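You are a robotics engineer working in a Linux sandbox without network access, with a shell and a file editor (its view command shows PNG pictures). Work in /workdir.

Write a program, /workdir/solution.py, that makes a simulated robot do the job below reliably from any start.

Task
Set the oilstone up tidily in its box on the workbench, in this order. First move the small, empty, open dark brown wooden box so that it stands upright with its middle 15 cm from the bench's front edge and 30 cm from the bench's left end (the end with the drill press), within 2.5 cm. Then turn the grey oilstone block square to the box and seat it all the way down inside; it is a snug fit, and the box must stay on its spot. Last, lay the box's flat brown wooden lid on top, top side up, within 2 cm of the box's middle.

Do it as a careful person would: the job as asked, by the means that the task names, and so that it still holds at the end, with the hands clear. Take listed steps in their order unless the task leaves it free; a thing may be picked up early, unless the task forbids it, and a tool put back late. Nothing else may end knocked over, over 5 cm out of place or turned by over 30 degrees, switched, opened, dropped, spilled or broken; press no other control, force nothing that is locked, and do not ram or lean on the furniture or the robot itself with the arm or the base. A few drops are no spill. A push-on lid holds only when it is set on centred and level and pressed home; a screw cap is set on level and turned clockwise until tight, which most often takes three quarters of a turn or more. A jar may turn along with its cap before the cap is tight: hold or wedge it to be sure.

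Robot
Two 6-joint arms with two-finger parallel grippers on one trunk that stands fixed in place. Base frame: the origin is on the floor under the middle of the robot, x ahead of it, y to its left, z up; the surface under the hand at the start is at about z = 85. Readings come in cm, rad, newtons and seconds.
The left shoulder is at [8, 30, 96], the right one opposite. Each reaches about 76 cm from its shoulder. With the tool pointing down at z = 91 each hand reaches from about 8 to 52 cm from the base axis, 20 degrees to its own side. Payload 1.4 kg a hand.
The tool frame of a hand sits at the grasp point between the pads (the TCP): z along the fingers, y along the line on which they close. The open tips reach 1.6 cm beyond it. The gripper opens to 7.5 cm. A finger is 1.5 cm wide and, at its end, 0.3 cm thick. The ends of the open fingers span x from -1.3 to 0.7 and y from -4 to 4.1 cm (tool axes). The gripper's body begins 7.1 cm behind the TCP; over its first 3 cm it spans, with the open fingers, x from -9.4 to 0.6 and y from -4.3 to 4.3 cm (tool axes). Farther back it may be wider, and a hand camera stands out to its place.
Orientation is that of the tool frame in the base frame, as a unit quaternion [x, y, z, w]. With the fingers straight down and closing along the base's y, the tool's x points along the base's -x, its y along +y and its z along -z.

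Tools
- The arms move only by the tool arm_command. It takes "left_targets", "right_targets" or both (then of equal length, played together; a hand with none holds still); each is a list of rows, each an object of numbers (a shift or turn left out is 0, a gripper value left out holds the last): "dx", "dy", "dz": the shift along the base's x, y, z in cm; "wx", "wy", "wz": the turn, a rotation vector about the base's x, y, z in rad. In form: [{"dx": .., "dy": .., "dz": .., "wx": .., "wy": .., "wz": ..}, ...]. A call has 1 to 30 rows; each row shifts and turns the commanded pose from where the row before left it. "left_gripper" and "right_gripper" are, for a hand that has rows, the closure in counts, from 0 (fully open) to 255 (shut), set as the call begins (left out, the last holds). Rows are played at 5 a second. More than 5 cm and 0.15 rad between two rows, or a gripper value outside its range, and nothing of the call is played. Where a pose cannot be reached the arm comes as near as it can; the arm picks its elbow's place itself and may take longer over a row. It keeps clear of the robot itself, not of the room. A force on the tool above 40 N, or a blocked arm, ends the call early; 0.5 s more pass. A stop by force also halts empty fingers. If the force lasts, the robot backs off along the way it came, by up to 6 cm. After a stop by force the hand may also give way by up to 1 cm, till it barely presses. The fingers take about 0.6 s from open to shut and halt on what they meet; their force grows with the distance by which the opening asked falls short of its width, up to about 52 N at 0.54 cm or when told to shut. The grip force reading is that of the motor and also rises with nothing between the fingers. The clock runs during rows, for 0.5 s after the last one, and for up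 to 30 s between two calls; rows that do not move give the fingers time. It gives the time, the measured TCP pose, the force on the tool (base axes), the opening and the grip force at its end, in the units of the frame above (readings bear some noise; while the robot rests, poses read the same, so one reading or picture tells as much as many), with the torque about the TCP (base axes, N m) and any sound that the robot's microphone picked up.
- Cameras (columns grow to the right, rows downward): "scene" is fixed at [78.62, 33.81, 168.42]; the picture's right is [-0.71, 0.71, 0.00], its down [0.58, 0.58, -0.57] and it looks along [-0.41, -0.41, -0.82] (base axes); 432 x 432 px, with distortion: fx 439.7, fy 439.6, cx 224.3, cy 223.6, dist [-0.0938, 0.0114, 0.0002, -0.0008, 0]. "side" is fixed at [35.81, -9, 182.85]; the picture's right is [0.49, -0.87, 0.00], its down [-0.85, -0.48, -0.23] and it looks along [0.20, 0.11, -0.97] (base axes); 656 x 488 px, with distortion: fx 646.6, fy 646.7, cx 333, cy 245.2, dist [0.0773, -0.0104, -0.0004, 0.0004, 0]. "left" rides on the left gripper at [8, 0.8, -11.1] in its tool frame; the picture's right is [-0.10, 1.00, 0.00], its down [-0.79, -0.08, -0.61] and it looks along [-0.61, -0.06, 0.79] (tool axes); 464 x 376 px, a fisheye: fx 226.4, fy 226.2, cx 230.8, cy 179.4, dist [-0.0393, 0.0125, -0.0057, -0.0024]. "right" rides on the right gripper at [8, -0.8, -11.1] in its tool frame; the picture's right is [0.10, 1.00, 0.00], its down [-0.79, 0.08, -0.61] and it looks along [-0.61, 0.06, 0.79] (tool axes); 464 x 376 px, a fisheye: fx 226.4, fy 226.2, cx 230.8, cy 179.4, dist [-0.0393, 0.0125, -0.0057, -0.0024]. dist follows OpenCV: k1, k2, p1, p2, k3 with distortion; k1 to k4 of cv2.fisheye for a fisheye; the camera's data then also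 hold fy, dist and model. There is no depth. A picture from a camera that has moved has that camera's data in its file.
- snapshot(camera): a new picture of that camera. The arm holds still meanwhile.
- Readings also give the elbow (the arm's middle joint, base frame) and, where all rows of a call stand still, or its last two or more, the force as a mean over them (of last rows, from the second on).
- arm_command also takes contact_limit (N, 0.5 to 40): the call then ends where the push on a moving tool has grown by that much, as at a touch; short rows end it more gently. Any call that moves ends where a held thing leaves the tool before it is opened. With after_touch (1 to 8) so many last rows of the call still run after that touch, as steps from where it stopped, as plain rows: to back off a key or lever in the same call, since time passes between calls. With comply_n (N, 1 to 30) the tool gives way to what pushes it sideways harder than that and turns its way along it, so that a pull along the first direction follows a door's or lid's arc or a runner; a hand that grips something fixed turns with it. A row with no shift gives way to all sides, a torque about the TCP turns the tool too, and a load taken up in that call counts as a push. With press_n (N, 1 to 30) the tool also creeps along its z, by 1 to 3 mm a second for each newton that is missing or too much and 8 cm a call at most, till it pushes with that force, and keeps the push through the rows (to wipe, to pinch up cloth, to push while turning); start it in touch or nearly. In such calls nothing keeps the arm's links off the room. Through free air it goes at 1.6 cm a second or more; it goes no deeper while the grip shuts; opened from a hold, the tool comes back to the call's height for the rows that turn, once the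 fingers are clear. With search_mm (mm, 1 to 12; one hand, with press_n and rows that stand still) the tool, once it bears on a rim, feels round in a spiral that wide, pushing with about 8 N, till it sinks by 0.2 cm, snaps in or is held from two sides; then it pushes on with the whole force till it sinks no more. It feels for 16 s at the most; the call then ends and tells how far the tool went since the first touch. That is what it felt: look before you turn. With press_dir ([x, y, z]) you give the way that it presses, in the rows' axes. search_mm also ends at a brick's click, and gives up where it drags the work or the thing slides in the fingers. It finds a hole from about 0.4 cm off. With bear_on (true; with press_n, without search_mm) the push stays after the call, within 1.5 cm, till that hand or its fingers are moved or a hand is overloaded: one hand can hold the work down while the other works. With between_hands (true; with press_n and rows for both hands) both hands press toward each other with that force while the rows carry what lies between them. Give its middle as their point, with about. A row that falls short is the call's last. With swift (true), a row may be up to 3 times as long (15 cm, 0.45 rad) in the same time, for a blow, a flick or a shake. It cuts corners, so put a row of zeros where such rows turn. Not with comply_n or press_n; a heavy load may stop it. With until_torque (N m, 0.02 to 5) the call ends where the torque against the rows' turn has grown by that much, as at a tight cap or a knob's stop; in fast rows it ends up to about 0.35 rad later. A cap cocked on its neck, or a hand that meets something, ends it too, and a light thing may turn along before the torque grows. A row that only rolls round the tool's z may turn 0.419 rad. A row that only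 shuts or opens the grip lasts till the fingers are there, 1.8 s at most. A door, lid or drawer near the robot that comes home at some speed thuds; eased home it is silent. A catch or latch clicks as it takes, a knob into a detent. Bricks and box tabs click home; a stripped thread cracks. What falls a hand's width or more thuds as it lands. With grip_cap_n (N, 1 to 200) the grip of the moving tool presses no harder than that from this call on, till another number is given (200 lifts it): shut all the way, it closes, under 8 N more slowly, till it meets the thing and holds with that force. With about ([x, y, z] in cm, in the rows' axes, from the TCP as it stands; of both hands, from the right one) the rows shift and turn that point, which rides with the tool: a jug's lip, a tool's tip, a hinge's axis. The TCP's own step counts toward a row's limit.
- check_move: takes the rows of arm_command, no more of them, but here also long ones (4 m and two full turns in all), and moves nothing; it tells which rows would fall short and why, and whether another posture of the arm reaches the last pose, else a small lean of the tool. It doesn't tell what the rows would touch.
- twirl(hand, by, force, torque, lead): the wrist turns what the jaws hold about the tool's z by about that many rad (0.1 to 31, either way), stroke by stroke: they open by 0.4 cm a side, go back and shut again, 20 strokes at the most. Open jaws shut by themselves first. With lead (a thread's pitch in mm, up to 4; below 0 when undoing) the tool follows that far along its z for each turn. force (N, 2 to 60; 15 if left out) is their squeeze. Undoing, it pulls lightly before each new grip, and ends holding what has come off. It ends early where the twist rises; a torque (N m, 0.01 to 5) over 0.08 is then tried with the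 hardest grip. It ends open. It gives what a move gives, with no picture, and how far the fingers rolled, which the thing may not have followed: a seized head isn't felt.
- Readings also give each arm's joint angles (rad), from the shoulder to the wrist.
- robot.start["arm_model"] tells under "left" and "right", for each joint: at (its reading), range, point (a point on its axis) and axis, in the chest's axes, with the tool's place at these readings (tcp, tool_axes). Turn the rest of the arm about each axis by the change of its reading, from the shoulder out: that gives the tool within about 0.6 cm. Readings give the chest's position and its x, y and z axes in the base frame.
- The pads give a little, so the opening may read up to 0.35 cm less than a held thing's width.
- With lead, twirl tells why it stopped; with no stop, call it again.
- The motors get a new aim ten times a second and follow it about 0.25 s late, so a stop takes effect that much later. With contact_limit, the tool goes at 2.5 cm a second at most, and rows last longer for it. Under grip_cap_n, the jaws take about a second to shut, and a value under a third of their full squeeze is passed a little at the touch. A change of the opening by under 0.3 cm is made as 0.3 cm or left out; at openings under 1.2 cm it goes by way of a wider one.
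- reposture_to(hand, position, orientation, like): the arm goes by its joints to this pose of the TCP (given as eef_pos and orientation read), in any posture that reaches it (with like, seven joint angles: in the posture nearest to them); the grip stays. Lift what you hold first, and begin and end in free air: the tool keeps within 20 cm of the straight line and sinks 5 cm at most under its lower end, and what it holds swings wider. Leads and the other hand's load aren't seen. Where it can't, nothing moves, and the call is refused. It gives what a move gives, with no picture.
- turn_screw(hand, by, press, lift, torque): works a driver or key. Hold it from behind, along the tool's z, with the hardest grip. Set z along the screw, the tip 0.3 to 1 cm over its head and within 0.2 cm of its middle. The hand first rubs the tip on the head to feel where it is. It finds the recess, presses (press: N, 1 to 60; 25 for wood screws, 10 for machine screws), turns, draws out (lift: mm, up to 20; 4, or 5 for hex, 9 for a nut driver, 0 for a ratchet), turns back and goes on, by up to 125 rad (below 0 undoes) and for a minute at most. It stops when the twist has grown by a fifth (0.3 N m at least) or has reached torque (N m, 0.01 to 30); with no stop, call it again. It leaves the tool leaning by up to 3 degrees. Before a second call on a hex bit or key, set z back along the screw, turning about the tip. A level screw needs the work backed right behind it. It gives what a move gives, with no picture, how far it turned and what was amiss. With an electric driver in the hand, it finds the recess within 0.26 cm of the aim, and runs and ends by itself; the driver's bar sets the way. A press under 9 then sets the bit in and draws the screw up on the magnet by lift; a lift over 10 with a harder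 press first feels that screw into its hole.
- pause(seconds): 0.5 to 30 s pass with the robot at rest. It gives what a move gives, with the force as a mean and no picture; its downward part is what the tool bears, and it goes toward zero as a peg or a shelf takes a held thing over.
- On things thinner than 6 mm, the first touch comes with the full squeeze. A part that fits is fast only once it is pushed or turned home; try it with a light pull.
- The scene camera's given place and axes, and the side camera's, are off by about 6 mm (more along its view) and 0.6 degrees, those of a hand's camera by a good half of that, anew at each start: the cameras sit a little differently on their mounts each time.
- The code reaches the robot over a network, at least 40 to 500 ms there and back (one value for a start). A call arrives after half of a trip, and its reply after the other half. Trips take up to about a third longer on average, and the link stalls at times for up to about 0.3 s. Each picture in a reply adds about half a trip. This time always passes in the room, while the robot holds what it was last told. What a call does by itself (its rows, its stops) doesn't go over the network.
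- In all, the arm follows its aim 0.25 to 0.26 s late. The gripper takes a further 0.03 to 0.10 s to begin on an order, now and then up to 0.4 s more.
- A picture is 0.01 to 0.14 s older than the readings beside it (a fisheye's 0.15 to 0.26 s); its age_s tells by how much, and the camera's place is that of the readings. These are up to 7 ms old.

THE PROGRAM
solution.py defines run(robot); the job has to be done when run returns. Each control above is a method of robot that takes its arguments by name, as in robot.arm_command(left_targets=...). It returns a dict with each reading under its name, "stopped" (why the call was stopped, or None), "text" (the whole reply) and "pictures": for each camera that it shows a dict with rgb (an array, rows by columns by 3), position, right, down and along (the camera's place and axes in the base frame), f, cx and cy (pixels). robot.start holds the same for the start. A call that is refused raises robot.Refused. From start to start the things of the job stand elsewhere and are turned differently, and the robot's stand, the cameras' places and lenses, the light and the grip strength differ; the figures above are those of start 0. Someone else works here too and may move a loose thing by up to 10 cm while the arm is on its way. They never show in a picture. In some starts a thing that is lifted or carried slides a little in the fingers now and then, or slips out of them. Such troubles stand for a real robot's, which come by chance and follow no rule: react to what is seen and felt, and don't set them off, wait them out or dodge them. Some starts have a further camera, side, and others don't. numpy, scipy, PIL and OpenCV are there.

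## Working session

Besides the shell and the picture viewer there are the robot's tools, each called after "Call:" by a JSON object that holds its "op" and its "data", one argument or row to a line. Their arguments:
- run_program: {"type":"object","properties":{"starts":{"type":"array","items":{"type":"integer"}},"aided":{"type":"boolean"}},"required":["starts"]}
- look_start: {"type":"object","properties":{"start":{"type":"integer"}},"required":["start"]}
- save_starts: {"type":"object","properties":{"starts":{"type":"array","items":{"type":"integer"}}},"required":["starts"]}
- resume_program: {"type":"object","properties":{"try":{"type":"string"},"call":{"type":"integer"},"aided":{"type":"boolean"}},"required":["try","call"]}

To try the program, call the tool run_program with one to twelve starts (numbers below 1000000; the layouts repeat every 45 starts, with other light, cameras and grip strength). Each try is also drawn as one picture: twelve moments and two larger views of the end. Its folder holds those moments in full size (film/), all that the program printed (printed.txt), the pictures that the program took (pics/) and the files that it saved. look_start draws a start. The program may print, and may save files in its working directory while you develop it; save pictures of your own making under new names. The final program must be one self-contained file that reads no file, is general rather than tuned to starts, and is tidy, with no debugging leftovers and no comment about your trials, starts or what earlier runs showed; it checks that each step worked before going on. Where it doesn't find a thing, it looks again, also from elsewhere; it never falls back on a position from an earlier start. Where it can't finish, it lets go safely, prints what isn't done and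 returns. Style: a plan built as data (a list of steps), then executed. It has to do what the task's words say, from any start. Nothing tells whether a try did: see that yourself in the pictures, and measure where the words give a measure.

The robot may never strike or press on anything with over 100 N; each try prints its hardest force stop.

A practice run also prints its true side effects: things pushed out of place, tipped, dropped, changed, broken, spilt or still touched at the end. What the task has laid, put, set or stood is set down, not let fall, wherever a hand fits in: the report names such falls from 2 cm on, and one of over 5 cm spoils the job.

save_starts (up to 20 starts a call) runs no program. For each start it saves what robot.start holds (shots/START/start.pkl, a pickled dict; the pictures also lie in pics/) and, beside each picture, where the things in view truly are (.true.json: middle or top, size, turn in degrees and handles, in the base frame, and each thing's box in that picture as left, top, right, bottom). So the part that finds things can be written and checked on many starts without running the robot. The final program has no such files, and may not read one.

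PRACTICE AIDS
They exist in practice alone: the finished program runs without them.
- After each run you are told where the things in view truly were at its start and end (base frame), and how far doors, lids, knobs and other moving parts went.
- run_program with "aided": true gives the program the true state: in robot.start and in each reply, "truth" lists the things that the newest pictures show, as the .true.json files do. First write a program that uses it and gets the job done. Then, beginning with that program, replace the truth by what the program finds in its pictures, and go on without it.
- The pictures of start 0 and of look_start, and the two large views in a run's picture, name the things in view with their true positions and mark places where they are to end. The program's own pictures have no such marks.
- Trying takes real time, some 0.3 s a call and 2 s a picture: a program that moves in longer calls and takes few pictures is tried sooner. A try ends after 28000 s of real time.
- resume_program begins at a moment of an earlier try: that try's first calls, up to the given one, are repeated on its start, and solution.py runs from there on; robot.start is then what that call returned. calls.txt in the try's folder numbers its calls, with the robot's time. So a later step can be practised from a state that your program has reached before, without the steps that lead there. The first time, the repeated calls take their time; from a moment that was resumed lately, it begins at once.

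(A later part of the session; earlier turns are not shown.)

Call:
{"op": "run_program", "data": {
  "starts": [30,31,32,33,34,35,36,37,38,39]
}}

```text
start 30: the program ran to its end; ended at 189 s after 115 calls; force stops 0; side effects: none; picture: runs/035_start30/film.png
truly, at the start (base frame, cm): oilstone box middle [56.2, -5.0, 86.3], turned 51.0 degrees; workbench left end top [53.0, 16.0, 85.0], turned -90.0 degrees; oilstone middle [53.8, 25.1, 86.3], turned 2.0 degrees; oilstone box top [56.2, -5.0, 85.5], turned 51.0 degrees; oilstone box lid middle [46.4, -19.2, 85.5], turned 72.0 degrees; lid blank middle [68.0, -31.0, 85.5], turned -90.0 degrees; raw lid casting middle [68.0, -21.5, 85.7], turned -90.0 degrees; needle file middle [66.7, -41.5, 85.1], turned -86.0 degrees; lid blank middle [69.5, -26.5, 85.5], turned -90.0 degrees; safety goggles middle [75.0, 25.0, 88.7], turned -75.0 degrees; raw lid casting middle [69.5, -17.5, 85.7], turned -90.0 degrees; silicone lid mould middle [73.0, -40.0, 86.6], turned -90.0 degrees; mixing cup middle [71.0, -12.5, 87.4], turned -90.0 degrees; stirring stick middle [75.0, -21.5, 85.1], turned -82.0 degrees; kitchen scale tare button middle [69.5, -2.5, 86.9], slid to -0.0 (shut 0.0, open 0.2); red marking pen middle [73.7, -52.4, 85.3], turned 136.0 degrees
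truly, at the end (base frame, cm): oilstone box middle [56.2, 8.0, 86.3], turned 119.0 degrees; workbench left end top [53.0, 16.0, 85.0], turned -90.0 degrees; oilstone middle [56.3, 8.0, 86.8], turned -61.0 degrees; oilstone box top [56.2, 8.0, 85.5], turned 119.0 degrees; oilstone box lid middle [56.4, 8.1, 88.2], turned 119.0 degrees
truly, parts that move: kitchen scale tare button slides from 0 (shut) to 2 (open) mm: -0 at the start, -0 to -0 on the way, -0 at the end; drill press switch turns from -24 (shut) to 24 (open) degrees: -24 at the start, -24 to -24 on the way, -24 at the end; drill chuck turns from 0 (shut) to 360 (open) degrees: 0 at the start, 0 to 0 on the way, 0 at the end; drill quill slides from 0 (shut) to 34 (open) mm: -0 at the start, -0 to -0 on the way, -0 at the end; drill feed lever turns from 0 (shut) to 80 (open) degrees: -0 at the start, -0 to -0 on the way, -0 at the end; disc sander switch turns from -24 (shut) to 24 (open) degrees: -24 at the start, -24 to -24 on the way, -24 at the end
The oilstone is set up in its box.

start 31: the program ran to its end; ended at 179 s after 109 calls; force stops 0; side effects: none; picture: runs/035_start31/film.png
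truly, at the start (base frame, cm): oilstone box middle [62.0, 8.5, 86.3], turned -60.0 degrees; workbench left end top [58.0, 21.0, 85.0], turned -90.0 degrees; oilstone middle [53.8, 26.2, 86.3], turned -54.0 degrees; oilstone box top [62.0, 8.5, 85.5], turned -60.0 degrees; oilstone box lid middle [53.1, -10.3, 85.5], turned 103.0 degrees; needle file middle [71.7, -36.5, 85.1], turned -86.0 degrees; lid blank middle [73.0, -26.0, 85.5], turned -90.0 degrees; lid blank middle [74.5, -21.5, 85.5], turned -90.0 degrees; raw lid casting middle [73.0, -16.5, 85.7], turned -90.0 degrees; safety goggles middle [80.0, 30.0, 88.7], turned -75.0 degrees; silicone lid mould middle [78.0, -35.0, 86.6], turned -90.0 degrees; raw lid casting middle [74.5, -12.5, 85.7], turned -90.0 degrees; stirring stick middle [80.0, -16.5, 85.1], turned -82.0 degrees; mixing cup middle [76.0, -7.5, 87.4], turned -90.0 degrees; red marking pen middle [78.7, -47.4, 85.3], turned 136.0 degrees; kitchen scale tare button middle [74.5, 2.5, 86.9], slid to -0.0 (shut 0.0, open 0.2)
truly, at the end (base frame, cm): oilstone box middle [60.1, 13.3, 86.3], turned -20.0 degrees; workbench left end top [58.0, 21.0, 85.0], turned -90.0 degrees; oilstone box top [60.1, 13.3, 85.5], turned -20.0 degrees; oilstone box lid middle [60.3, 13.3, 88.2], turned 160.0 degrees
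truly, parts that move: kitchen scale tare button slides from 0 (shut) to 2 (open) mm: -0 at the start, -0 to -0 on the way, -0 at the end; drill press switch turns from -24 (shut) to 24 (open) degrees: -24 at the start, -24 to -24 on the way, -24 at the end; drill chuck turns from 0 (shut) to 360 (open) degrees: 0 at the start, 0 to 0 on the way, 0 at the end; drill feed lever turns from 0 (shut) to 80 (open) degrees: -0 at the start, -0 to -0 on the way, -0 at the end; drill quill slides from 0 (shut) to 34 (open) mm: -0 at the start, -0 to -0 on the way, -0 at the end
The oilstone is set up in its box.

start 32: the program ran to its end; ended at 187 s after 108 calls; force stops 0; side effects: none; picture: runs/035_start32/film.png
truly, at the start (base frame, cm): oilstone box middle [56.3, -11.5, 86.3], turned 109.0 degrees; workbench left end top [53.0, 11.0, 85.0], turned -90.0 degrees; oilstone middle [43.4, 19.3, 86.3], turned 30.0 degrees; oilstone box top [56.3, -11.5, 85.5], turned 109.0 degrees; oilstone box lid middle [54.8, -26.9, 85.5], turned -152.0 degrees; raw lid casting middle [68.0, -26.5, 85.7], turned -90.0 degrees; lid blank middle [68.0, -36.0, 85.5], turned -90.0 degrees; lid blank middle [69.5, -31.5, 85.5], turned -90.0 degrees; raw lid casting middle [69.5, -22.5, 85.7], turned -90.0 degrees; needle file middle [66.7, -46.5, 85.1], turned -86.0 degrees; mixing cup middle [71.0, -17.5, 87.4], turned -90.0 degrees; safety goggles middle [75.0, 20.0, 88.7], turned -75.0 degrees; stirring stick middle [75.0, -26.5, 85.1], turned -82.0 degrees; silicone lid mould middle [73.0, -45.0, 86.6], turned -90.0 degrees; kitchen scale tare button middle [69.5, -7.5, 86.9], slid to -0.0 (shut 0.0, open 0.2); part-a resin bottle middle [81.5, -35.0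, 90.6], turned -80.0 degrees
truly, at the end (base frame, cm): oilstone box middle [55.7, 2.6, 86.3], turned 143.0 degrees; workbench left end top [53.0, 11.0, 85.0], turned -90.0 degrees; oilstone middle [55.8, 2.6, 86.8], turned -37.0 degrees; oilstone box top [55.7, 2.6, 85.5], turned 143.0 degrees; oilstone box lid middle [55.8, 2.8, 88.2], turned -37.0 degrees
truly, parts that move: kitchen scale tare button slides from 0 (shut) to 2 (open) mm: -0 at the start, -0 to -0 on the way, -0 at the end; drill press switch turns from -24 (shut) to 24 (open) degrees: -24 at the start, -24 to -24 on the way, -24 at the end; drill chuck turns from 0 (shut) to 360 (open) degrees: 0 at the start, 0 to 0 on the way, 0 at the end; drill feed lever turns from 0 (shut) to 80 (open) degrees: -0 at the start, -0 to -0 on the way, -0 at the end; drill quill slides from 0 (shut) to 34 (open) mm: -0 at the start, -0 to -0 on the way, -0 at the end
The oilstone is set up in its box.

start 33: the program ran to its end; ended at 180 s after 106 calls; force stops 0; side effects: none; picture: runs/035_start33/film.png
truly, at the start (base frame, cm): oilstone box middle [57.8, -12.6, 86.3], turned 103.0 degrees; workbench left end top [48.0, 16.0, 85.0], turned -90.0 degrees; oilstone middle [43.8, 21.9, 86.3], turned 24.0 degrees; oilstone box top [57.8, -12.6, 85.5], turned 103.0 degrees; oilstone box lid middle [51.5, -27.5, 85.5], turned 59.0 degrees; lid blank middle [63.0, -31.0, 85.5], turned -90.0 degrees; raw lid casting middle [63.0, -21.5, 85.7], turned -90.0 degrees; lid blank middle [64.5, -26.5, 85.5], turned -90.0 degrees; needle file middle [61.7, -41.5, 85.1], turned -86.0 degrees; safety goggles middle [70.0, 25.0, 88.7], turned -75.0 degrees; raw lid casting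 middle [64.5, -17.5, 85.7], turned -90.0 degrees; silicone lid mould middle [68.0, -40.0, 86.6], turned -90.0 degrees; stirring stick middle [70.0, -21.5, 85.1], turned -82.0 degrees; mixing cup middle [66.0, -12.5, 87.4], turned -90.0 degrees; red marking pen middle [68.7, -52.4, 85.3], turned 136.0 degrees; part-a resin bottle middle [76.5, -30.0, 90.6], turned -80.0 degrees
truly, at the end (base frame, cm): oilstone box middle [50.3, 8.0, 86.3], turned 140.0 degrees; workbench left end top [48.0, 16.0, 85.0], turned -90.0 degrees; oilstone middle [50.4, 8.0, 86.8], turned -41.0 degrees; oilstone box top [50.3, 8.0, 85.5], turned 140.0 degrees; oilstone box lid middle [50.4, 8.2, 88.2], turned 139.0 degrees; needle file middle [61.7, -41.5, 85.1], turned -86.0 degrees; lid blank middle [63.0, -31.0, 85.5], turned -90.0 degrees
truly, parts that move: kitchen scale tare button slides from 0 (shut) to 2 (open) mm: -0 at the start, -0 to -0 on the way, -0 at the end; drill press switch turns from -24 (shut) to 24 (open) degrees: -24 at the start, -24 to -24 on the way, -24 at the end; drill chuck turns from 0 (shut) to 360 (open) degrees: 0 at the start, 0 to 0 on the way, 0 at the end; drill feed lever turns from 0 (shut) to 80 (open) degrees: -0 at the start, -0 to -0 on the way, -0 at the end; drill quill slides from 0 (shut) to 34 (open) mm: -0 at the start, -0 to -0 on the way, -0 at the end
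The oilstone is set up in its box.

start 34: the program ran to its end; ended at 200 s after 113 calls; force stops 0; side effects: none; picture: runs/035_start34/film.png
truly, at the start (base frame, cm): oilstone box middle [59.9, -6.8, 86.3], turned -57.0 degrees; workbench left end top [53.0, 16.0, 85.0], turned -90.0 degrees; oilstone middle [55.6, 17.2, 86.3], turned -176.0 degrees; oilstone box top [59.9, -6.8, 85.5], turned -57.0 degrees; oilstone box lid middle [45.4, -11.2, 85.5], turned 97.0 degrees; lid blank middle [68.0, -31.0, 85.5], turned -90.0 degrees; raw lid casting middle [68.0, -21.5, 85.7], turned -90.0 degrees; needle file middle [66.7, -41.5, 85.1], turned -86.0 degrees; lid blank middle [69.5, -26.5, 85.5], turned -90.0 degrees; raw lid casting middle [69.5, -17.5, 85.7], turned -90.0 degrees; safety goggles middle [75.0, 25.0, 88.7], turned -75.0 degrees; silicone lid mould middle [73.0, -40.0, 86.6], turned -90.0 degrees; mixing cup middle [71.0, -12.5, 87.4], turned -90.0 degrees; stirring stick middle [75.0, -21.5, 85.1], turned -82.0 degrees; kitchen scale tare button middle [69.5, -2.5, 86.9], slid to -0.0 (shut 0.0, open 0.2); red marking pen middle [73.7, -52.4, 85.3], turned 136.0 degrees
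truly, at the end (base frame, cm): oilstone box middle [55.6, 7.5, 86.3], turned -29.0 degrees; workbench left end top [53.0, 16.0, 85.0], turned -90.0 degrees; oilstone box top [55.6, 7.5, 85.5], turned -29.0 degrees; oilstone box lid middle [55.8, 7.4, 88.2], turned 152.0 degrees
truly, parts that move: kitchen scale tare button slides from 0 (shut) to 2 (open) mm: -0 at the start, -0 to -0 on the way, -0 at the end; drill press switch turns from -24 (shut) to 24 (open) degrees: -24 at the start, -24 to -24 on the way, -24 at the end; drill feed lever turns from 0 (shut) to 80 (open) degrees: -0 at the start, -0 to -0 on the way, -0 at the end; drill chuck turns from 0 (shut) to 360 (open) degrees: 0 at the start, 0 to 0 on the way, 0 at the end; drill quill slides from 0 (shut) to 34 (open) mm: -0 at the start, -0 to -0 on the way, -0 at the end; disc sander switch turns from -24 (shut) to 24 (open) degrees: -24 at the start, -24 to -24 on the way, -24 at the end
The oilstone is set up in its box.

start 35: the program ran to its end; ended at 193 s after 117 calls; force stops 0; side effects: none; picture: runs/035_start35/film.png
truly, at the start (base frame, cm): oilstone box middle [54.0, -6.5, 86.3], turned -7.0 degrees; workbench left end top [48.0, 21.0, 85.0], turned -90.0 degrees; oilstone middle [41.1, 24.3, 86.3], turned 75.0 degrees; oilstone box top [54.0, -6.5, 85.5], turned -7.0 degrees; oilstone box lid middle [47.2, -15.3, 85.5], turned 15.0 degrees; needle file middle [61.7, -36.5, 85.1], turned -86.0 degrees; lid blank middle [63.0, -26.0, 85.5], turned -90.0 degrees; lid blank middle [64.5, -21.5, 85.5], turned -90.0 degrees; raw lid casting middle [63.0, -16.5, 85.7], turned -90.0 degrees; silicone lid mould middle [68.0, -35.0, 86.6], turned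 -90.0 degrees; raw lid casting middle [64.5, -12.5, 85.7], turned -90.0 degrees; stirring stick middle [70.0, -16.5, 85.1], turned -82.0 degrees; red marking pen middle [68.7, -47.4, 85.3], turned 136.0 degrees; mixing cup middle [66.0, -7.5, 87.4], turned -90.0 degrees; safety goggles middle [70.0, 30.0, 88.7], turned -75.0 degrees; part-a resin bottle middle [76.5, -25.0, 90.6], turned -80.0 degrees
truly, at the end (base frame, cm): oilstone box middle [49.7, 12.1, 86.3], turned 67.0 degrees; workbench left end top [48.0, 21.0, 85.0], turned -90.0 degrees; oilstone middle [49.7, 12.2, 86.8], turned 67.0 degrees; oilstone box top [49.7, 12.1, 85.5], turned 67.0 degrees; oilstone box lid middle [49.8, 12.3, 88.2], turned 67.0 degrees; needle file middle [61.7, -36.5, 85.1], turned -86.0 degrees
truly, parts that move: kitchen scale tare button slides from 0 (shut) to 2 (open) mm: -0 at the start, -0 to -0 on the way, -0 at the end; drill press switch turns from -24 (shut) to 24 (open) degrees: -24 at the start, -24 to -24 on the way, -24 at the end; drill chuck turns from 0 (shut) to 360 (open) degrees: 0 at the start, 0 to 0 on the way, 0 at the end; drill feed lever turns from 0 (shut) to 80 (open) degrees: -0 at the start, -0 to -0 on the way, -0 at the end; drill quill slides from 0 (shut) to 34 (open) mm: -0 at the start, -0 to -0 on the way, -0 at the end
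Setback: the box is not where it was
The oilstone is set up in its box.

start 36: the program ran to its end; ended at 188 s after 112 calls; force stops 0; side effects: none; picture: runs/035_start36/film.png
truly, at the start (base frame, cm): oilstone box middle [56.9, -7.2, 86.3], turned 172.0 degrees; workbench left end top [53.0, 16.0, 85.0], turned -90.0 degrees; oilstone middle [58.6, 35.1, 86.3], turned -5.0 degrees; oilstone box top [56.9, -7.2, 85.5], turned 172.0 degrees; oilstone box lid middle [43.3, -21.9, 85.5], turned -141.0 degrees; lid blank middle [68.0, -31.0, 85.5], turned -90.0 degrees; needle file middle [66.7, -41.5, 85.1], turned -86.0 degrees; raw lid casting middle [68.0, -21.5, 85.7], turned -90.0 degrees; lid blank middle [69.5, -26.5, 85.5], turned -90.0 degrees; raw lid casting middle [69.5, -17.5, 85.7], turned -90.0 degrees; safety goggles middle [75.0, 25.0, 88.7], turned -75.0 degrees; silicone lid mould middle [73.0, -40.0, 86.6], turned -90.0 degrees; mixing cup middle [71.0, -12.5, 87.4], turned -90.0 degrees; stirring stick middle [75.0, -21.5, 85.1], turned -82.0 degrees; kitchen scale tare button middle [69.5, -2.5, 86.9], slid to -0.0 (shut 0.0, open 0.2); red marking pen middle [73.7, -52.4, 85.3], turned 136.0 degrees
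truly, at the end (base frame, cm): oilstone box middle [55.1, 8.5, 86.3], turned 141.0 degrees; workbench left end top [53.0, 16.0, 85.0], turned -90.0 degrees; oilstone middle [55.2, 8.6, 86.8], turned -39.0 degrees; oilstone box top [55.1, 8.5, 85.5], turned 141.0 degrees; oilstone box lid middle [55.3, 8.7, 88.2], turned -39.0 degrees
truly, parts that move: kitchen scale tare button slides from 0 (shut) to 2 (open) mm: -0 at the start, -0 to -0 on the way, -0 at the end; drill press switch turns from -24 (shut) to 24 (open) degrees: -24 at the start, -24 to -24 on the way, -24 at the end; drill feed lever turns from 0 (shut) to 80 (open) degrees: -0 at the start, -0 to -0 on the way, -0 at the end; drill chuck turns from 0 (shut) to 360 (open) degrees: 0 at the start, 0 to 0 on the way, 0 at the end; drill quill slides from 0 (shut) to 34 (open) mm: -0 at the start, -0 to -0 on the way, -0 at the end; disc sander switch turns from -24 (shut) to 24 (open) degrees: -24 at the start, -24 to -24 on the way, -24 at the end
The oilstone is set up in its box.

start 37: the program ran to its end; ended at 249 s after 132 calls; force stops 0; side effects: none; picture: runs/035_start37/film.png
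truly, at the start (base frame, cm): oilstone box middle [62.3, -2.5, 86.3], turned 1.0 degrees; workbench left end top [58.0, 21.0, 85.0], turned -90.0 degrees; oilstone middle [53.5, 28.9, 86.3], turned 57.0 degrees; oilstone box top [62.3, -2.5, 85.5], turned 1.0 degrees; oilstone box lid middle [50.5, -7.7, 85.5], turned 83.0 degrees; needle file middle [71.7, -36.5, 85.1], turned -86.0 degrees; lid blank middle [73.0, -26.0, 85.5], turned -90.0 degrees; lid blank middle [74.5, -21.5, 85.5], turned -90.0 degrees; raw lid casting middle [73.0, -16.5, 85.7], turned -90.0 degrees; safety goggles middle [80.0, 30.0, 88.7], turned -75.0 degrees; silicone lid mould middle [78.0, -35.0, 86.6], turned -90.0 degrees; raw lid casting middle [74.5, -12.5, 85.7], turned -90.0 degrees; stirring stick middle [80.0, -16.5, 85.1], turned -82.0 degrees; mixing cup middle [76.0, -7.5, 87.4], turned -90.0 degrees; red marking pen middle [78.7, -47.4, 85.3], turned 136.0 degrees; kitchen scale tare button middle [74.5, 2.5, 86.9], slid to -0.0 (shut 0.0, open 0.2)
truly, at the end (base frame, cm): oilstone box middle [60.2, 13.6, 86.3], turned 71.0 degrees; workbench left end top [58.0, 21.0, 85.0], turned -90.0 degrees; oilstone box top [60.2, 13.6, 85.5], turned 71.0 degrees; oilstone box lid middle [60.4, 13.5, 88.2], turned 71.0 degrees
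truly, parts that move: kitchen scale tare button slides from 0 (shut) to 2 (open) mm: -0 at the start, -0 to -0 on the way, -0 at the end; drill press switch turns from -24 (shut) to 24 (open) degrees: -24 at the start, -24 to -24 on the way, -24 at the end; drill chuck turns from 0 (shut) to 360 (open) degrees: 0 at the start, 0 to 0 on the way, 0 at the end; drill quill slides from 0 (shut) to 34 (open) mm: -0 at the start, -0 to -0 on the way, -0 at the end; drill feed lever turns from 0 (shut) to 80 (open) degrees: -0 at the start, -0 to -0 on the way, -0 at the end
The oilstone is set up in its box.

start 38: the program ran to its end; ended at 170 s after 106 calls; force stops 0; side effects: none; picture: runs/035_start38/film.png
truly, at the start (base frame, cm): oilstone box middle [53.9, -5.3, 86.3], turned -119.0 degrees; workbench left end top [48.0, 16.0, 85.0], turned -90.0 degrees; oilstone middle [53.1, 19.6, 86.3], turned 11.0 degrees; oilstone box top [53.9, -5.3, 85.5], turned -119.0 degrees; oilstone box lid middle [50.4, -18.6, 85.5], turned -67.0 degrees; lid blank middle [63.0, -31.0, 85.5], turned -90.0 degrees; raw lid casting middle [63.0, -21.5, 85.7], turned -90.0 degrees; lid blank middle [64.5, -26.5, 85.5], turned -90.0 degrees; needle file middle [61.7, -41.5, 85.1], turned -86.0 degrees; raw lid casting middle [64.5, -17.5, 85.7], turned -90.0 degrees; safety goggles middle [70.0, 25.0, 88.7], turned -75.0 degrees; silicone lid mould middle [68.0, -40.0, 86.6], turned -90.0 degrees; stirring stick middle [70.0, -21.5, 85.1], turned -82.0 degrees; mixing cup middle [66.0, -12.5, 87.4], turned -90.0 degrees; part-a resin bottle middle [76.5, -30.0, 90.6], turned -80.0 degrees; red marking pen middle [68.7, -52.4, 85.3], turned 136.0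 degrees
truly, at the end (base frame, cm): oilstone box middle [50.2, 7.7, 86.3], turned -31.0 degrees; workbench left end top [48.0, 16.0, 85.0], turned -90.0 degrees; oilstone middle [50.2, 7.8, 86.8], turned -32.0 degrees; oilstone box top [50.2, 7.7, 85.5], turned -31.0 degrees; oilstone box lid middle [50.4, 7.8, 88.2], turned -32.0 degrees; needle file middle [61.7, -41.5, 85.1], turned -86.0 degrees; lid blank middle [63.0, -31.0, 85.5], turned -90.0 degrees
truly, parts that move: kitchen scale tare button slides from 0 (shut) to 2 (open) mm: -0 at the start, -0 to -0 on the way, -0 at the end; drill feed lever turns from 0 (shut) to 80 (open) degrees: -0 at the start, -0 to -0 on the way, -0 at the end; drill chuck turns from 0 (shut) to 360 (open) degrees: 0 at the start, 0 to 0 on the way, 0 at the end; drill quill slides from 0 (shut) to 34 (open) mm: -0 at the start, -0 to -0 on the way, -0 at the end; disc sander switch turns from -24 (shut) to 24 (open) degrees: -24 at the start, -24 to -24 on the way, -24 at the end; drill press switch turns from -24 (shut) to 24 (open) degrees: -24 at the start, -24 to -24 on the way, -24 at the end
The oilstone is set up in its box.

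start 39: the program ran to its end; ended at 195 s after 117 calls; force stops 0; side effects: none; picture: runs/035_start39/film.png
truly, at the start (base frame, cm): oilstone box middle [62.5, -12.3, 86.3], turned -90.0 degrees; workbench left end top [53.0, 11.0, 85.0], turned -90.0 degrees; oilstone middle [59.7, 22.0, 86.3], turned 48.0 degrees; oilstone box top [62.5, -12.3, 85.5], turned -90.0 degrees; oilstone box lid middle [49.7, -36.3, 85.5], turned -131.0 degrees; raw lid casting middle [68.0, -26.5, 85.7], turned -90.0 degrees; lid blank middle [68.0, -36.0, 85.5], turned -90.0 degrees; lid blank middle [69.5, -31.5, 85.5], turned -90.0 degrees; raw lid casting middle [69.5, -22.5, 85.7], turned -90.0 degrees; needle file middle [66.7, -46.5, 85.1], turned -86.0 degrees; mixing cup middle [71.0, -17.5, 87.4], turned -90.0 degrees; safety goggles middle [75.0, 20.0, 88.7], turned -75.0 degrees; stirring stick middle [75.0, -26.5, 85.1], turned -82.0 degrees; silicone lid mould middle [73.0, -45.0, 86.6], turned -90.0 degrees; kitchen scale tare button middle [69.5, -7.5, 86.9], slid to -0.0 (shut 0.0, open 0.2); part-a resin bottle middle [81.5, -35.0, 90.6], turned -80.0 degrees
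truly, at the end (base frame, cm): oilstone box middle [55.5, 3.4, 86.3], turned -41.0 degrees; workbench left end top [53.0, 11.0, 85.0], turned -90.0 degrees; oilstone middle [55.6, 3.5, 86.8], turned -41.0 degrees; oilstone box top [55.5, 3.4, 85.5], turned -41.0 degrees; oilstone box lid middle [55.6, 3.6, 88.2], turned -41.0 degrees
truly, parts that move: kitchen scale tare button slides from 0 (shut) to 2 (open) mm: -0 at the start, -0 to -0 on the way, -0 at the end; drill press switch turns from -24 (shut) to 24 (open) degrees: -24 at the start, -24 to -24 on the way, -24 at the end; drill chuck turns from 0 (shut) to 360 (open) degrees: 0 at the start, 0 to 0 on the way, 0 at the end; drill feed lever turns from 0 (shut) to 80 (open) degrees: -0 at the start, -0 to -0 on the way, -0 at the end; drill quill slides from 0 (shut) to 34 (open) mm: -0 at the start, -0 to -0 on the way, -0 at the end; disc sander switch turns from -24 (shut) to 24 (open) degrees: -24 at the start, -24 to -24 on the way, -24 at the end
The oilstone is set up in its box.
```

Call:
{"op": "run_program", "data": {
  "starts": [40,41,42,43,44]
}}

```text
start 40: the program ran to its end; ended at 212 s after 131 calls; force stops 0; side effects: none; picture: runs/036_start40/film.png
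truly, at the start (base frame, cm): oilstone box middle [58.7, -4.2, 86.3], turned -150.0 degrees; workbench left end top [53.0, 16.0, 85.0], turned -90.0 degrees; oilstone middle [46.6, 12.1, 86.3], turned -20.0 degrees; oilstone box top [58.7, -4.2, 85.5], turned -150.0 degrees; oilstone box lid middle [43.9, -11.3, 85.5], turned 158.0 degrees; lid blank middle [68.0, -31.0, 85.5], turned -90.0 degrees; raw lid casting middle [68.0, -21.5, 85.7], turned -90.0 degrees; needle file middle [66.7, -41.5, 85.1], turned -86.0 degrees; lid blank middle [69.5, -26.5, 85.5], turned -90.0 degrees; raw lid casting middle [69.5, -17.5, 85.7], turned -90.0 degrees; safety goggles middle [75.0, 25.0, 88.7], turned -75.0 degrees; silicone lid mould middle [73.0, -40.0, 86.6], turned -90.0 degrees; mixing cup middle [71.0, -12.5, 87.4], turned -90.0 degrees; stirring stick middle [75.0, -21.5, 85.1], turned -82.0 degrees; kitchen scale tare button middle [69.5, -2.5, 86.9], slid to -0.0 (shut 0.0, open 0.2); red marking pen middle [73.7, -52.4, 85.3], turned 136.0 degrees
truly, at the end (base frame, cm): oilstone box middle [54.9, 7.9, 86.3], turned -166.0 degrees; workbench left end top [53.0, 16.0, 85.0], turned -90.0 degrees; oilstone box top [54.9, 7.9, 85.5], turned -166.0 degrees; oilstone box lid middle [55.0, 7.9, 88.2], turned -166.0 degrees
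truly, parts that move: kitchen scale tare button slides from 0 (shut) to 2 (open) mm: -0 at the start, -0 to -0 on the way, -0 at the end; drill press switch turns from -24 (shut) to 24 (open) degrees: -24 at the start, -24 to -24 on the way, -24 at the end
Setback: the stone has left the fingers
The oilstone is set up in its box.

start 41: the program ran to its end; ended at 201 s after 126 calls; force stops 0; side effects: none; picture: runs/036_start41/film.png
truly, at the start (base frame, cm): oilstone box middle [57.9, -9.4, 86.3], turned -88.0 degrees; workbench left end top [53.0, 16.0, 85.0], turned -90.0 degrees; oilstone middle [59.4, 18.3, 86.3], turned -16.0 degrees; oilstone box top [57.9, -9.4, 85.5], turned -88.0 degrees; oilstone box lid middle [50.8, -31.9, 85.5], turned 36.0 degrees; lid blank middle [68.0, -31.0, 85.5], turned -90.0 degrees; needle file middle [66.7, -41.5, 85.1], turned -86.0 degrees; raw lid casting middle [68.0, -21.5, 85.7], turned -90.0 degrees; lid blank middle [69.5, -26.5, 85.5], turned -90.0 degrees; raw lid casting middle [69.5, -17.5, 85.7], turned -90.0 degrees; safety goggles middle [75.0, 25.0, 88.7], turned -75.0 degrees; silicone lid mould middle [73.0, -40.0, 86.6], turned -90.0 degrees; mixing cup middle [71.0, -12.5, 87.4], turned -90.0 degrees; stirring stick middle [75.0, -21.5, 85.1], turned -82.0 degrees; kitchen scale tare button middle [69.5, -2.5, 86.9], slid to -0.0 (shut 0.0, open 0.2); red marking pen middle [73.7, -52.4, 85.3], turned 136.0 degrees
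truly, at the end (base frame, cm): oilstone box middle [55.1, 8.1, 86.3], turned -42.0 degrees; workbench left end top [53.0, 16.0, 85.0], turned -90.0 degrees; oilstone middle [55.1, 8.0, 86.8], turned -42.0 degrees; oilstone box top [55.1, 8.1, 85.5], turned -42.0 degrees; oilstone box lid middle [55.2, 8.1, 88.2], turned 138.0 degrees
truly, parts that move: kitchen scale tare button slides from 0 (shut) to 2 (open) mm: -0 at the start, -0 to -0 on the way, -0 at the end; drill chuck turns from 0 (shut) to 360 (open) degrees: 0 at the start, 0 to 0 on the way, 0 at the end; disc sander switch turns from -24 (shut) to 24 (open) degrees: -24 at the start, -24 to -24 on the way, -24 at the end; sanding disc turns from 0 (shut) to 360 (open) degrees: 0 at the start, 0 to 0 on the way, 0 at the end; drill press switch turns from -24 (shut) to 24 (open) degrees: -24 at the start, -24 to -24 on the way, -24 at the end; drill feed lever turns from 0 (shut) to 80 (open) degrees: -0 at the start, -0 to -0 on the way, -0 at the end
Setback: the box is not where it was
The oilstone is set up in its box.

start 42: the program ran to its end; ended at 184 s after 113 calls; force stops 0; side effects: none; picture: runs/036_start42/film.png
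truly, at the start (base frame, cm): oilstone box middle [57.0, 0.6, 86.3], turned -60.0 degrees; workbench left end top [53.0, 16.0, 85.0], turned -90.0 degrees; oilstone middle [46.2, 14.6, 86.3], turned 138.0 degrees; oilstone box top [57.0, 0.6, 85.5], turned -60.0 degrees; oilstone box lid middle [57.6, -12.8, 85.5], turned 97.0 degrees; lid blank middle [68.0, -31.0, 85.5], turned -90.0 degrees; needle file middle [66.7, -41.5, 85.1], turned -86.0 degrees; raw lid casting middle [68.0, -21.5, 85.7], turned -90.0 degrees; lid blank middle [69.5, -26.5, 85.5], turned -90.0 degrees; raw lid casting middle [69.5, -17.5, 85.7], turned -90.0 degrees; safety goggles middle [75.0, 25.0, 88.7], turned -75.0 degrees; silicone lid mould middle [73.0, -40.0, 86.6], turned -90.0 degrees; mixing cup middle [71.0, -12.5, 87.4], turned -90.0 degrees; stirring stick middle [75.0, -21.5, 85.1], turned -82.0 degrees; kitchen scale tare button middle [69.5, -2.5, 86.9], slid to -0.0 (shut 0.0, open 0.2); red marking pen middle [73.7, -52.4, 85.3], turned 136.0 degrees
truly, at the end (base frame, cm): oilstone box middle [55.0, 8.5, 86.3], turned -41.0 degrees; workbench left end top [53.0, 16.0, 85.0], turned -90.0 degrees; oilstone middle [55.0, 8.5, 86.8], turned 138.0 degrees; oilstone box top [55.0, 8.5, 85.5], turned -41.0 degrees; oilstone box lid middle [55.1, 8.6, 88.2], turned 138.0 degrees
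truly, parts that move: kitchen scale tare button slides from 0 (shut) to 2 (open) mm: -0 at the start, -0 to -0 on the way, -0 at the end; drill press switch turns from -24 (shut) to 24 (open) degrees: -24 at the start, -24 to -24 on the way, -24 at the end; drill feed lever turns from 0 (shut) to 80 (open) degrees: -0 at the start, -0 to -0 on the way, -0 at the end
The oilstone is set up in its box.

start 43: the program ran to its end; ended at 175 s after 112 calls; force stops 0; side effects: none; picture: runs/036_start43/film.png
truly, at the start (base frame, cm): oilstone box middle [52.0, -3.0, 86.3], turned -60.0 degrees; workbench left end top [48.0, 11.0, 85.0], turned -90.0 degrees; oilstone middle [47.5, 17.6, 86.3], turned 144.0 degrees; oilstone box top [52.0, -3.0, 85.5], turned -60.0 degrees; oilstone box lid middle [47.6, -14.7, 85.5], turned -107.0 degrees; raw lid casting middle [63.0, -26.5, 85.7], turned -90.0 degrees; lid blank middle [63.0, -36.0, 85.5], turned -90.0 degrees; lid blank middle [64.5, -31.5, 85.5], turned -90.0 degrees; raw lid casting middle [64.5, -22.5, 85.7], turned -90.0 degrees; needle file middle [61.7, -46.5, 85.1], turned -86.0 degrees; mixing cup middle [66.0, -17.5, 87.4], turned -90.0 degrees; safety goggles middle [70.0, 20.0, 88.7], turned -75.0 degrees; stirring stick middle [70.0, -26.5, 85.1], turned -82.0 degrees; silicone lid mould middle [68.0, -45.0, 86.6], turned -90.0 degrees; kitchen scale tare button middle [64.5, -7.5, 86.9], slid to -0.0 (shut 0.0, open 0.2); part-a resin bottle middle [76.5, -35.0, 90.6], turned -80.0 degrees
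truly, at the end (base frame, cm): oilstone box middle [50.7, 2.8, 86.3], turned -42.0 degrees; workbench left end top [48.0, 11.0, 85.0], turned -90.0 degrees; oilstone middle [50.6, 2.8, 86.8], turned 138.0 degrees; oilstone box top [50.7, 2.8, 85.5], turned -42.0 degrees; oilstone box lid middle [49.9, 1.9, 88.4], turned -42.0 degrees; lid blank middle [63.0, -36.0, 85.5], turned -90.0 degrees
truly, parts that move: kitchen scale tare button slides from 0 (shut) to 2 (open) mm: -0 at the start, -0 to -0 on the way, -0 at the end; drill chuck turns from 0 (shut) to 360 (open) degrees: 0 at the start, 0 to 0 on the way, 0 at the end; drill press switch turns from -24 (shut) to 24 (open) degrees: -24 at the start, -24 to -24 on the way, -24 at the end; drill quill slides from 0 (shut) to 34 (open) mm: -0 at the start, -0 to -0 on the way, -0 at the end; drill feed lever turns from 0 (shut) to 80 (open) degrees: -0 at the start, -0 to -0 on the way, -0 at the end; disc sander switch turns from -24 (shut) to 24 (open) degrees: -24 at the start, -24 to -24 on the way, -24 at the end
The oilstone is set up in its box.

start 44: the program ran to its end; ended at 187 s after 105 calls; force stops 0; side effects: none; picture: runs/036_start44/film.png
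truly, at the start (base frame, cm): oilstone box middle [52.0, 7.8, 86.3], turned -60.0 degrees; workbench left end top [48.0, 21.0, 85.0], turned -90.0 degrees; oilstone middle [54.1, 25.9, 86.3], turned 142.0 degrees; oilstone box top [52.0, 7.8, 85.5], turned -60.0 degrees; oilstone box lid middle [48.3, -4.1, 85.5], turned 63.0 degrees; needle file middle [61.7, -36.5, 85.1], turned -86.0 degrees; lid blank middle [63.0, -26.0, 85.5], turned -90.0 degrees; lid blank middle [64.5, -21.5, 85.5], turned -90.0 degrees; safety goggles middle [70.0, 30.0, 88.7], turned -75.0 degrees; raw lid casting middle [63.0, -16.5, 85.7], turned -90.0 degrees; silicone lid mould middle [68.0, -35.0, 86.6], turned -90.0 degrees; raw lid casting middle [64.5, -12.5, 85.7], turned -90.0 degrees; stirring stick middle [70.0, -16.5, 85.1], turned -82.0 degrees; red marking pen middle [68.7, -47.4, 85.3], turned 136.0 degrees; mixing cup middle [66.0, -7.5, 87.4], turned -90.0 degrees; kitchen scale tare button middle [64.5, 2.5, 86.9], slid to -0.0 (shut 0.0, open 0.2)
truly, at the end (base frame, cm): oilstone box middle [50.3, 12.3, 86.3], turned -117.0 degrees; workbench left end top [48.0, 21.0, 85.0], turned -90.0 degrees; oilstone middle [50.3, 12.3, 86.8], turned 63.0 degrees; oilstone box top [50.3, 12.3, 85.5], turned -117.0 degrees; oilstone box lid middle [49.4, 12.8, 88.4], turned 62.0 degrees; needle file middle [61.7, -36.5, 85.1], turned -86.0 degrees; lid blank middle [63.0, -26.0, 85.5], turned -90.0 degrees
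truly, parts that move: kitchen scale tare button slides from 0 (shut) to 2 (open) mm: -0 at the start, -0 to -0 on the way, -0 at the end; drill press switch turns from -24 (shut) to 24 (open) degrees: -24 at the start, -24 to -24 on the way, -24 at the end; drill feed lever turns from 0 (shut) to 80 (open) degrees: -0 at the start, -0 to -0 on the way, -0 at the end; drill chuck turns from 0 (shut) to 360 (open) degrees: 0 at the start, 0 to 0 on the way, 0 at the end; drill quill slides from 0 (shut) to 34 (open) mm: -0 at the start, -0 to -0 on the way, -0 at the end; disc sander switch turns from -24 (shut) to 24 (open) degrees: -24 at the start, -24 to -24 on the way, -24 at the end
The oilstone is set up in its box.
```

```bash
cd /workdir; for s in 31 34 35 37; do echo $s $(ls runs/035_start$s/pics/*.png | xargs -n1 basename | tr '\n' ' '); done
```

```text
31 000_left.png 000_right.png 000_scene.png 000_side.png 006_scene.png 007_side.png 010_left.png 012_left.png 014_left.png 023_left.png 025_left.png 041_scene.png 042_side.png 045_left.png 047_left.png 049_left.png 056_left.png 059_left.png 064_left.png 067_left.png 084_left.png 087_scene.png 088_side.png 091_left.png 093_left.png 095_left.png 096_left.png 101_left.png 107_left.png 110_left.png 112_left.png 130_left.png 132_scene.png 133_side.png
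34 000_left.png 000_right.png 000_scene.png 000_side.png 006_scene.png 007_side.png 010_right.png 012_right.png 016_right.png 022_right.png 026_right.png 042_scene.png 043_side.png 046_left.png 048_left.png 052_left.png 060_left.png 063_left.png 066_left.png 070_left.png 085_left.png 088_scene.png 089_side.png 092_left.png 094_left.png 096_left.png 097_left.png 102_left.png 107_left.png 109_left.png 112_left.png 114_left.png 116_left.png 118_left.png 136_left.png 139_scene.png 140_side.png
35 000_left.png 000_right.png 000_scene.png 000_side.png 006_scene.png 007_side.png 010_right.png 012_right.png 016_scene.png 017_side.png 020_left.png 022_left.png 024_left.png 032_left.png 037_left.png 051_scene.png 052_side.png 054_left.png 057_left.png 059_left.png 064_left.png 069_left.png 072_left.png 074_left.png 090_left.png 093_scene.png 094_side.png 096_right.png 099_right.png 101_right.png 102_right.png 108_right.png 115_right.png 119_right.png 121_right.png 139_right.png 141_scene.png 142_side.png
37 000_left.png 000_right.png 000_scene.png 000_side.png 007_scene.png 008_side.png 011_right.png 013_right.png 016_right.png 021_right.png 025_right.png 041_scene.png 042_side.png 045_left.png 047_left.png 050_left.png 055_left.png 058_left.png 073_scene.png 074_side.png 077_left.png 079_left.png 081_left.png 087_left.png 091_left.png 096_left.png 098_left.png 114_left.png 116_scene.png 117_side.png 119_left.png 122_left.png 124_left.png 125_left.png 129_left.png 134_left.png 137_left.png 139_left.png 157_left.png 161_scene.png 162_side.png
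```

```bash
cd /workdir; cp solution.py v/solution_035.py; ls runs/036_start40/pics/*.png | xargs -n1 basename | tr '\n' ' '; python3 - <<'E'
import cv2, numpy as np, glob
rows = []
for d, a, b in (('035_start31', '084_left', '130_left'), ('035_start34', '085_left', '136_left'), ('035_start37', '114_left', '157_left')):
    rows.append([f'runs/{d}/pics/{a}.png', f'runs/{d}/pics/{b}.png'])
for d in ('036_start40',):
    P = sorted(glob.glob(f'runs/{d}/pics/*.png')); k = [i for i, p in enumerate(P) if 'scene' in p]
    rows.append([P[k[-2] - 1], P[k[-1] - 1]])
P = [sorted(glob.glob(f'runs/{d}/pics/*.png')) for d in ('036_start43', '036_start44')]
rows.append([[p for p in Q if 'left' in p or 'right' in p][-1] for Q in P])
def tile(p):
    im = cv2.imread(p)[40:280, 110:350][::-1, ::-1]; im = cv2.resize(np.clip(im * 1.5, 0, 255).astype(np.uint8), (300, 300))
    cv2.putText(im, p[9:16] + ' ' + p.split('/')[-1][:-4], (3, 14), 0, 0.45, (0, 255, 255)); return im
cv2.imwrite('v/b.png', np.vstack([np.hstack([tile(r[i]) for r in rows]) for i in (0, 1)]))
E
```

```text
000_left.png 000_right.png 000_scene.png 000_side.png 006_scene.png 007_side.png 010_right.png 013_right.png 016_right.png 022_right.png 027_right.png 043_scene.png 044_side.png 047_left.png 049_left.png 051_left.png 064_scene.png 065_side.png 068_left.png 070_left.png 072_left.png 080_left.png 083_left.png 087_left.png 091_left.png 109_left.png 112_scene.png 113_side.png 115_left.png 118_left.png 120_left.png 121_left.png 125_left.png 133_left.png 135_left.png 137_left.png 156_left.png 158_scene.png 159_side.png 
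```

View /workdir/v/b.png

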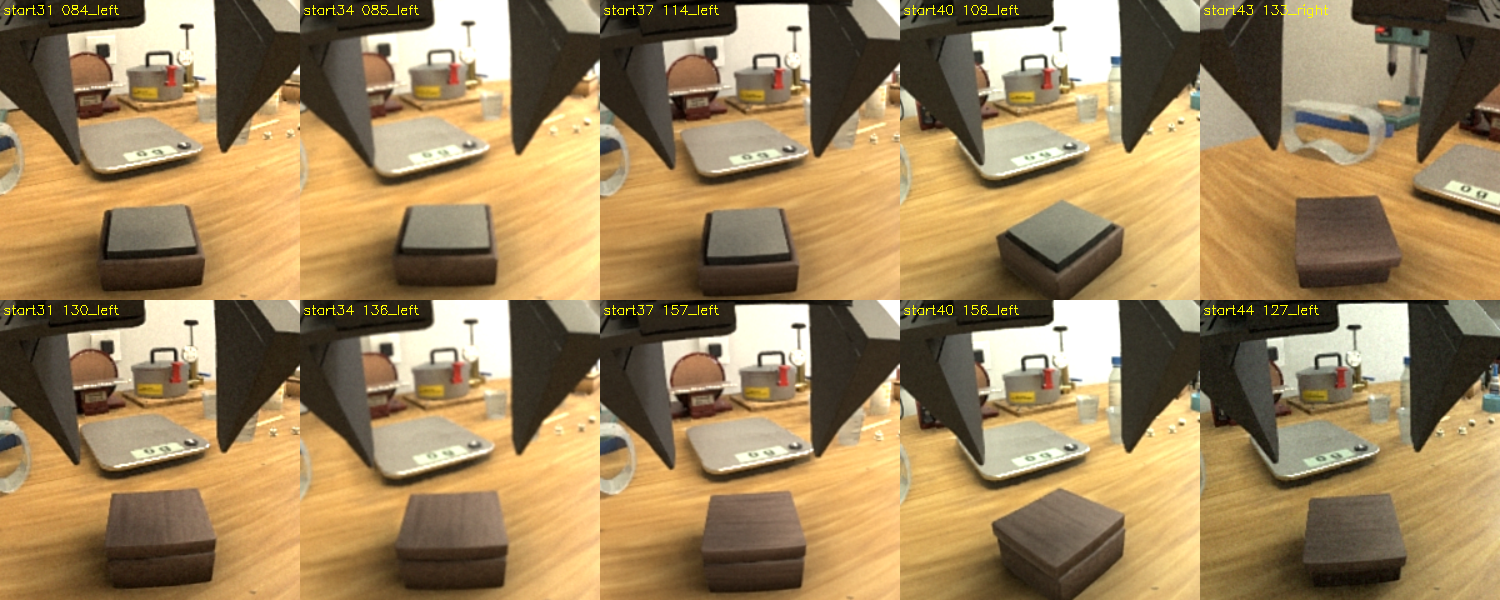

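```bash
cd /workdir && cmp solution.py v/solution_035.py && echo same && wc -l solution.py && python3 -m py_compile solution.py && echo compiled && grep -nE "open\(|truth|imwrite|pickle|np\.load|imread|json" solution.py; ls runs | tail -30
```

```text
same
1430 solution.py
compiled
717:    def open(self):
1240:        arm.open()
1382:        arm.open()
1390:        arm.open()
1395:        arm.open()
034_start61
034_start65
034_start70
034_start72
035_start30
035_start31
035_start32
035_start33
035_start34
035_start35
035_start36
035_start37
035_start38
035_start39
036_start40
036_start41
036_start42
036_start43
036_start44
mock_beside
mock_blind
mock_boxmoved
mock_filledmoved
mock_gone
mock_lidlean
mock_lidoff
mock_noside
mock_perch
mock_perch2
mock_plain
```

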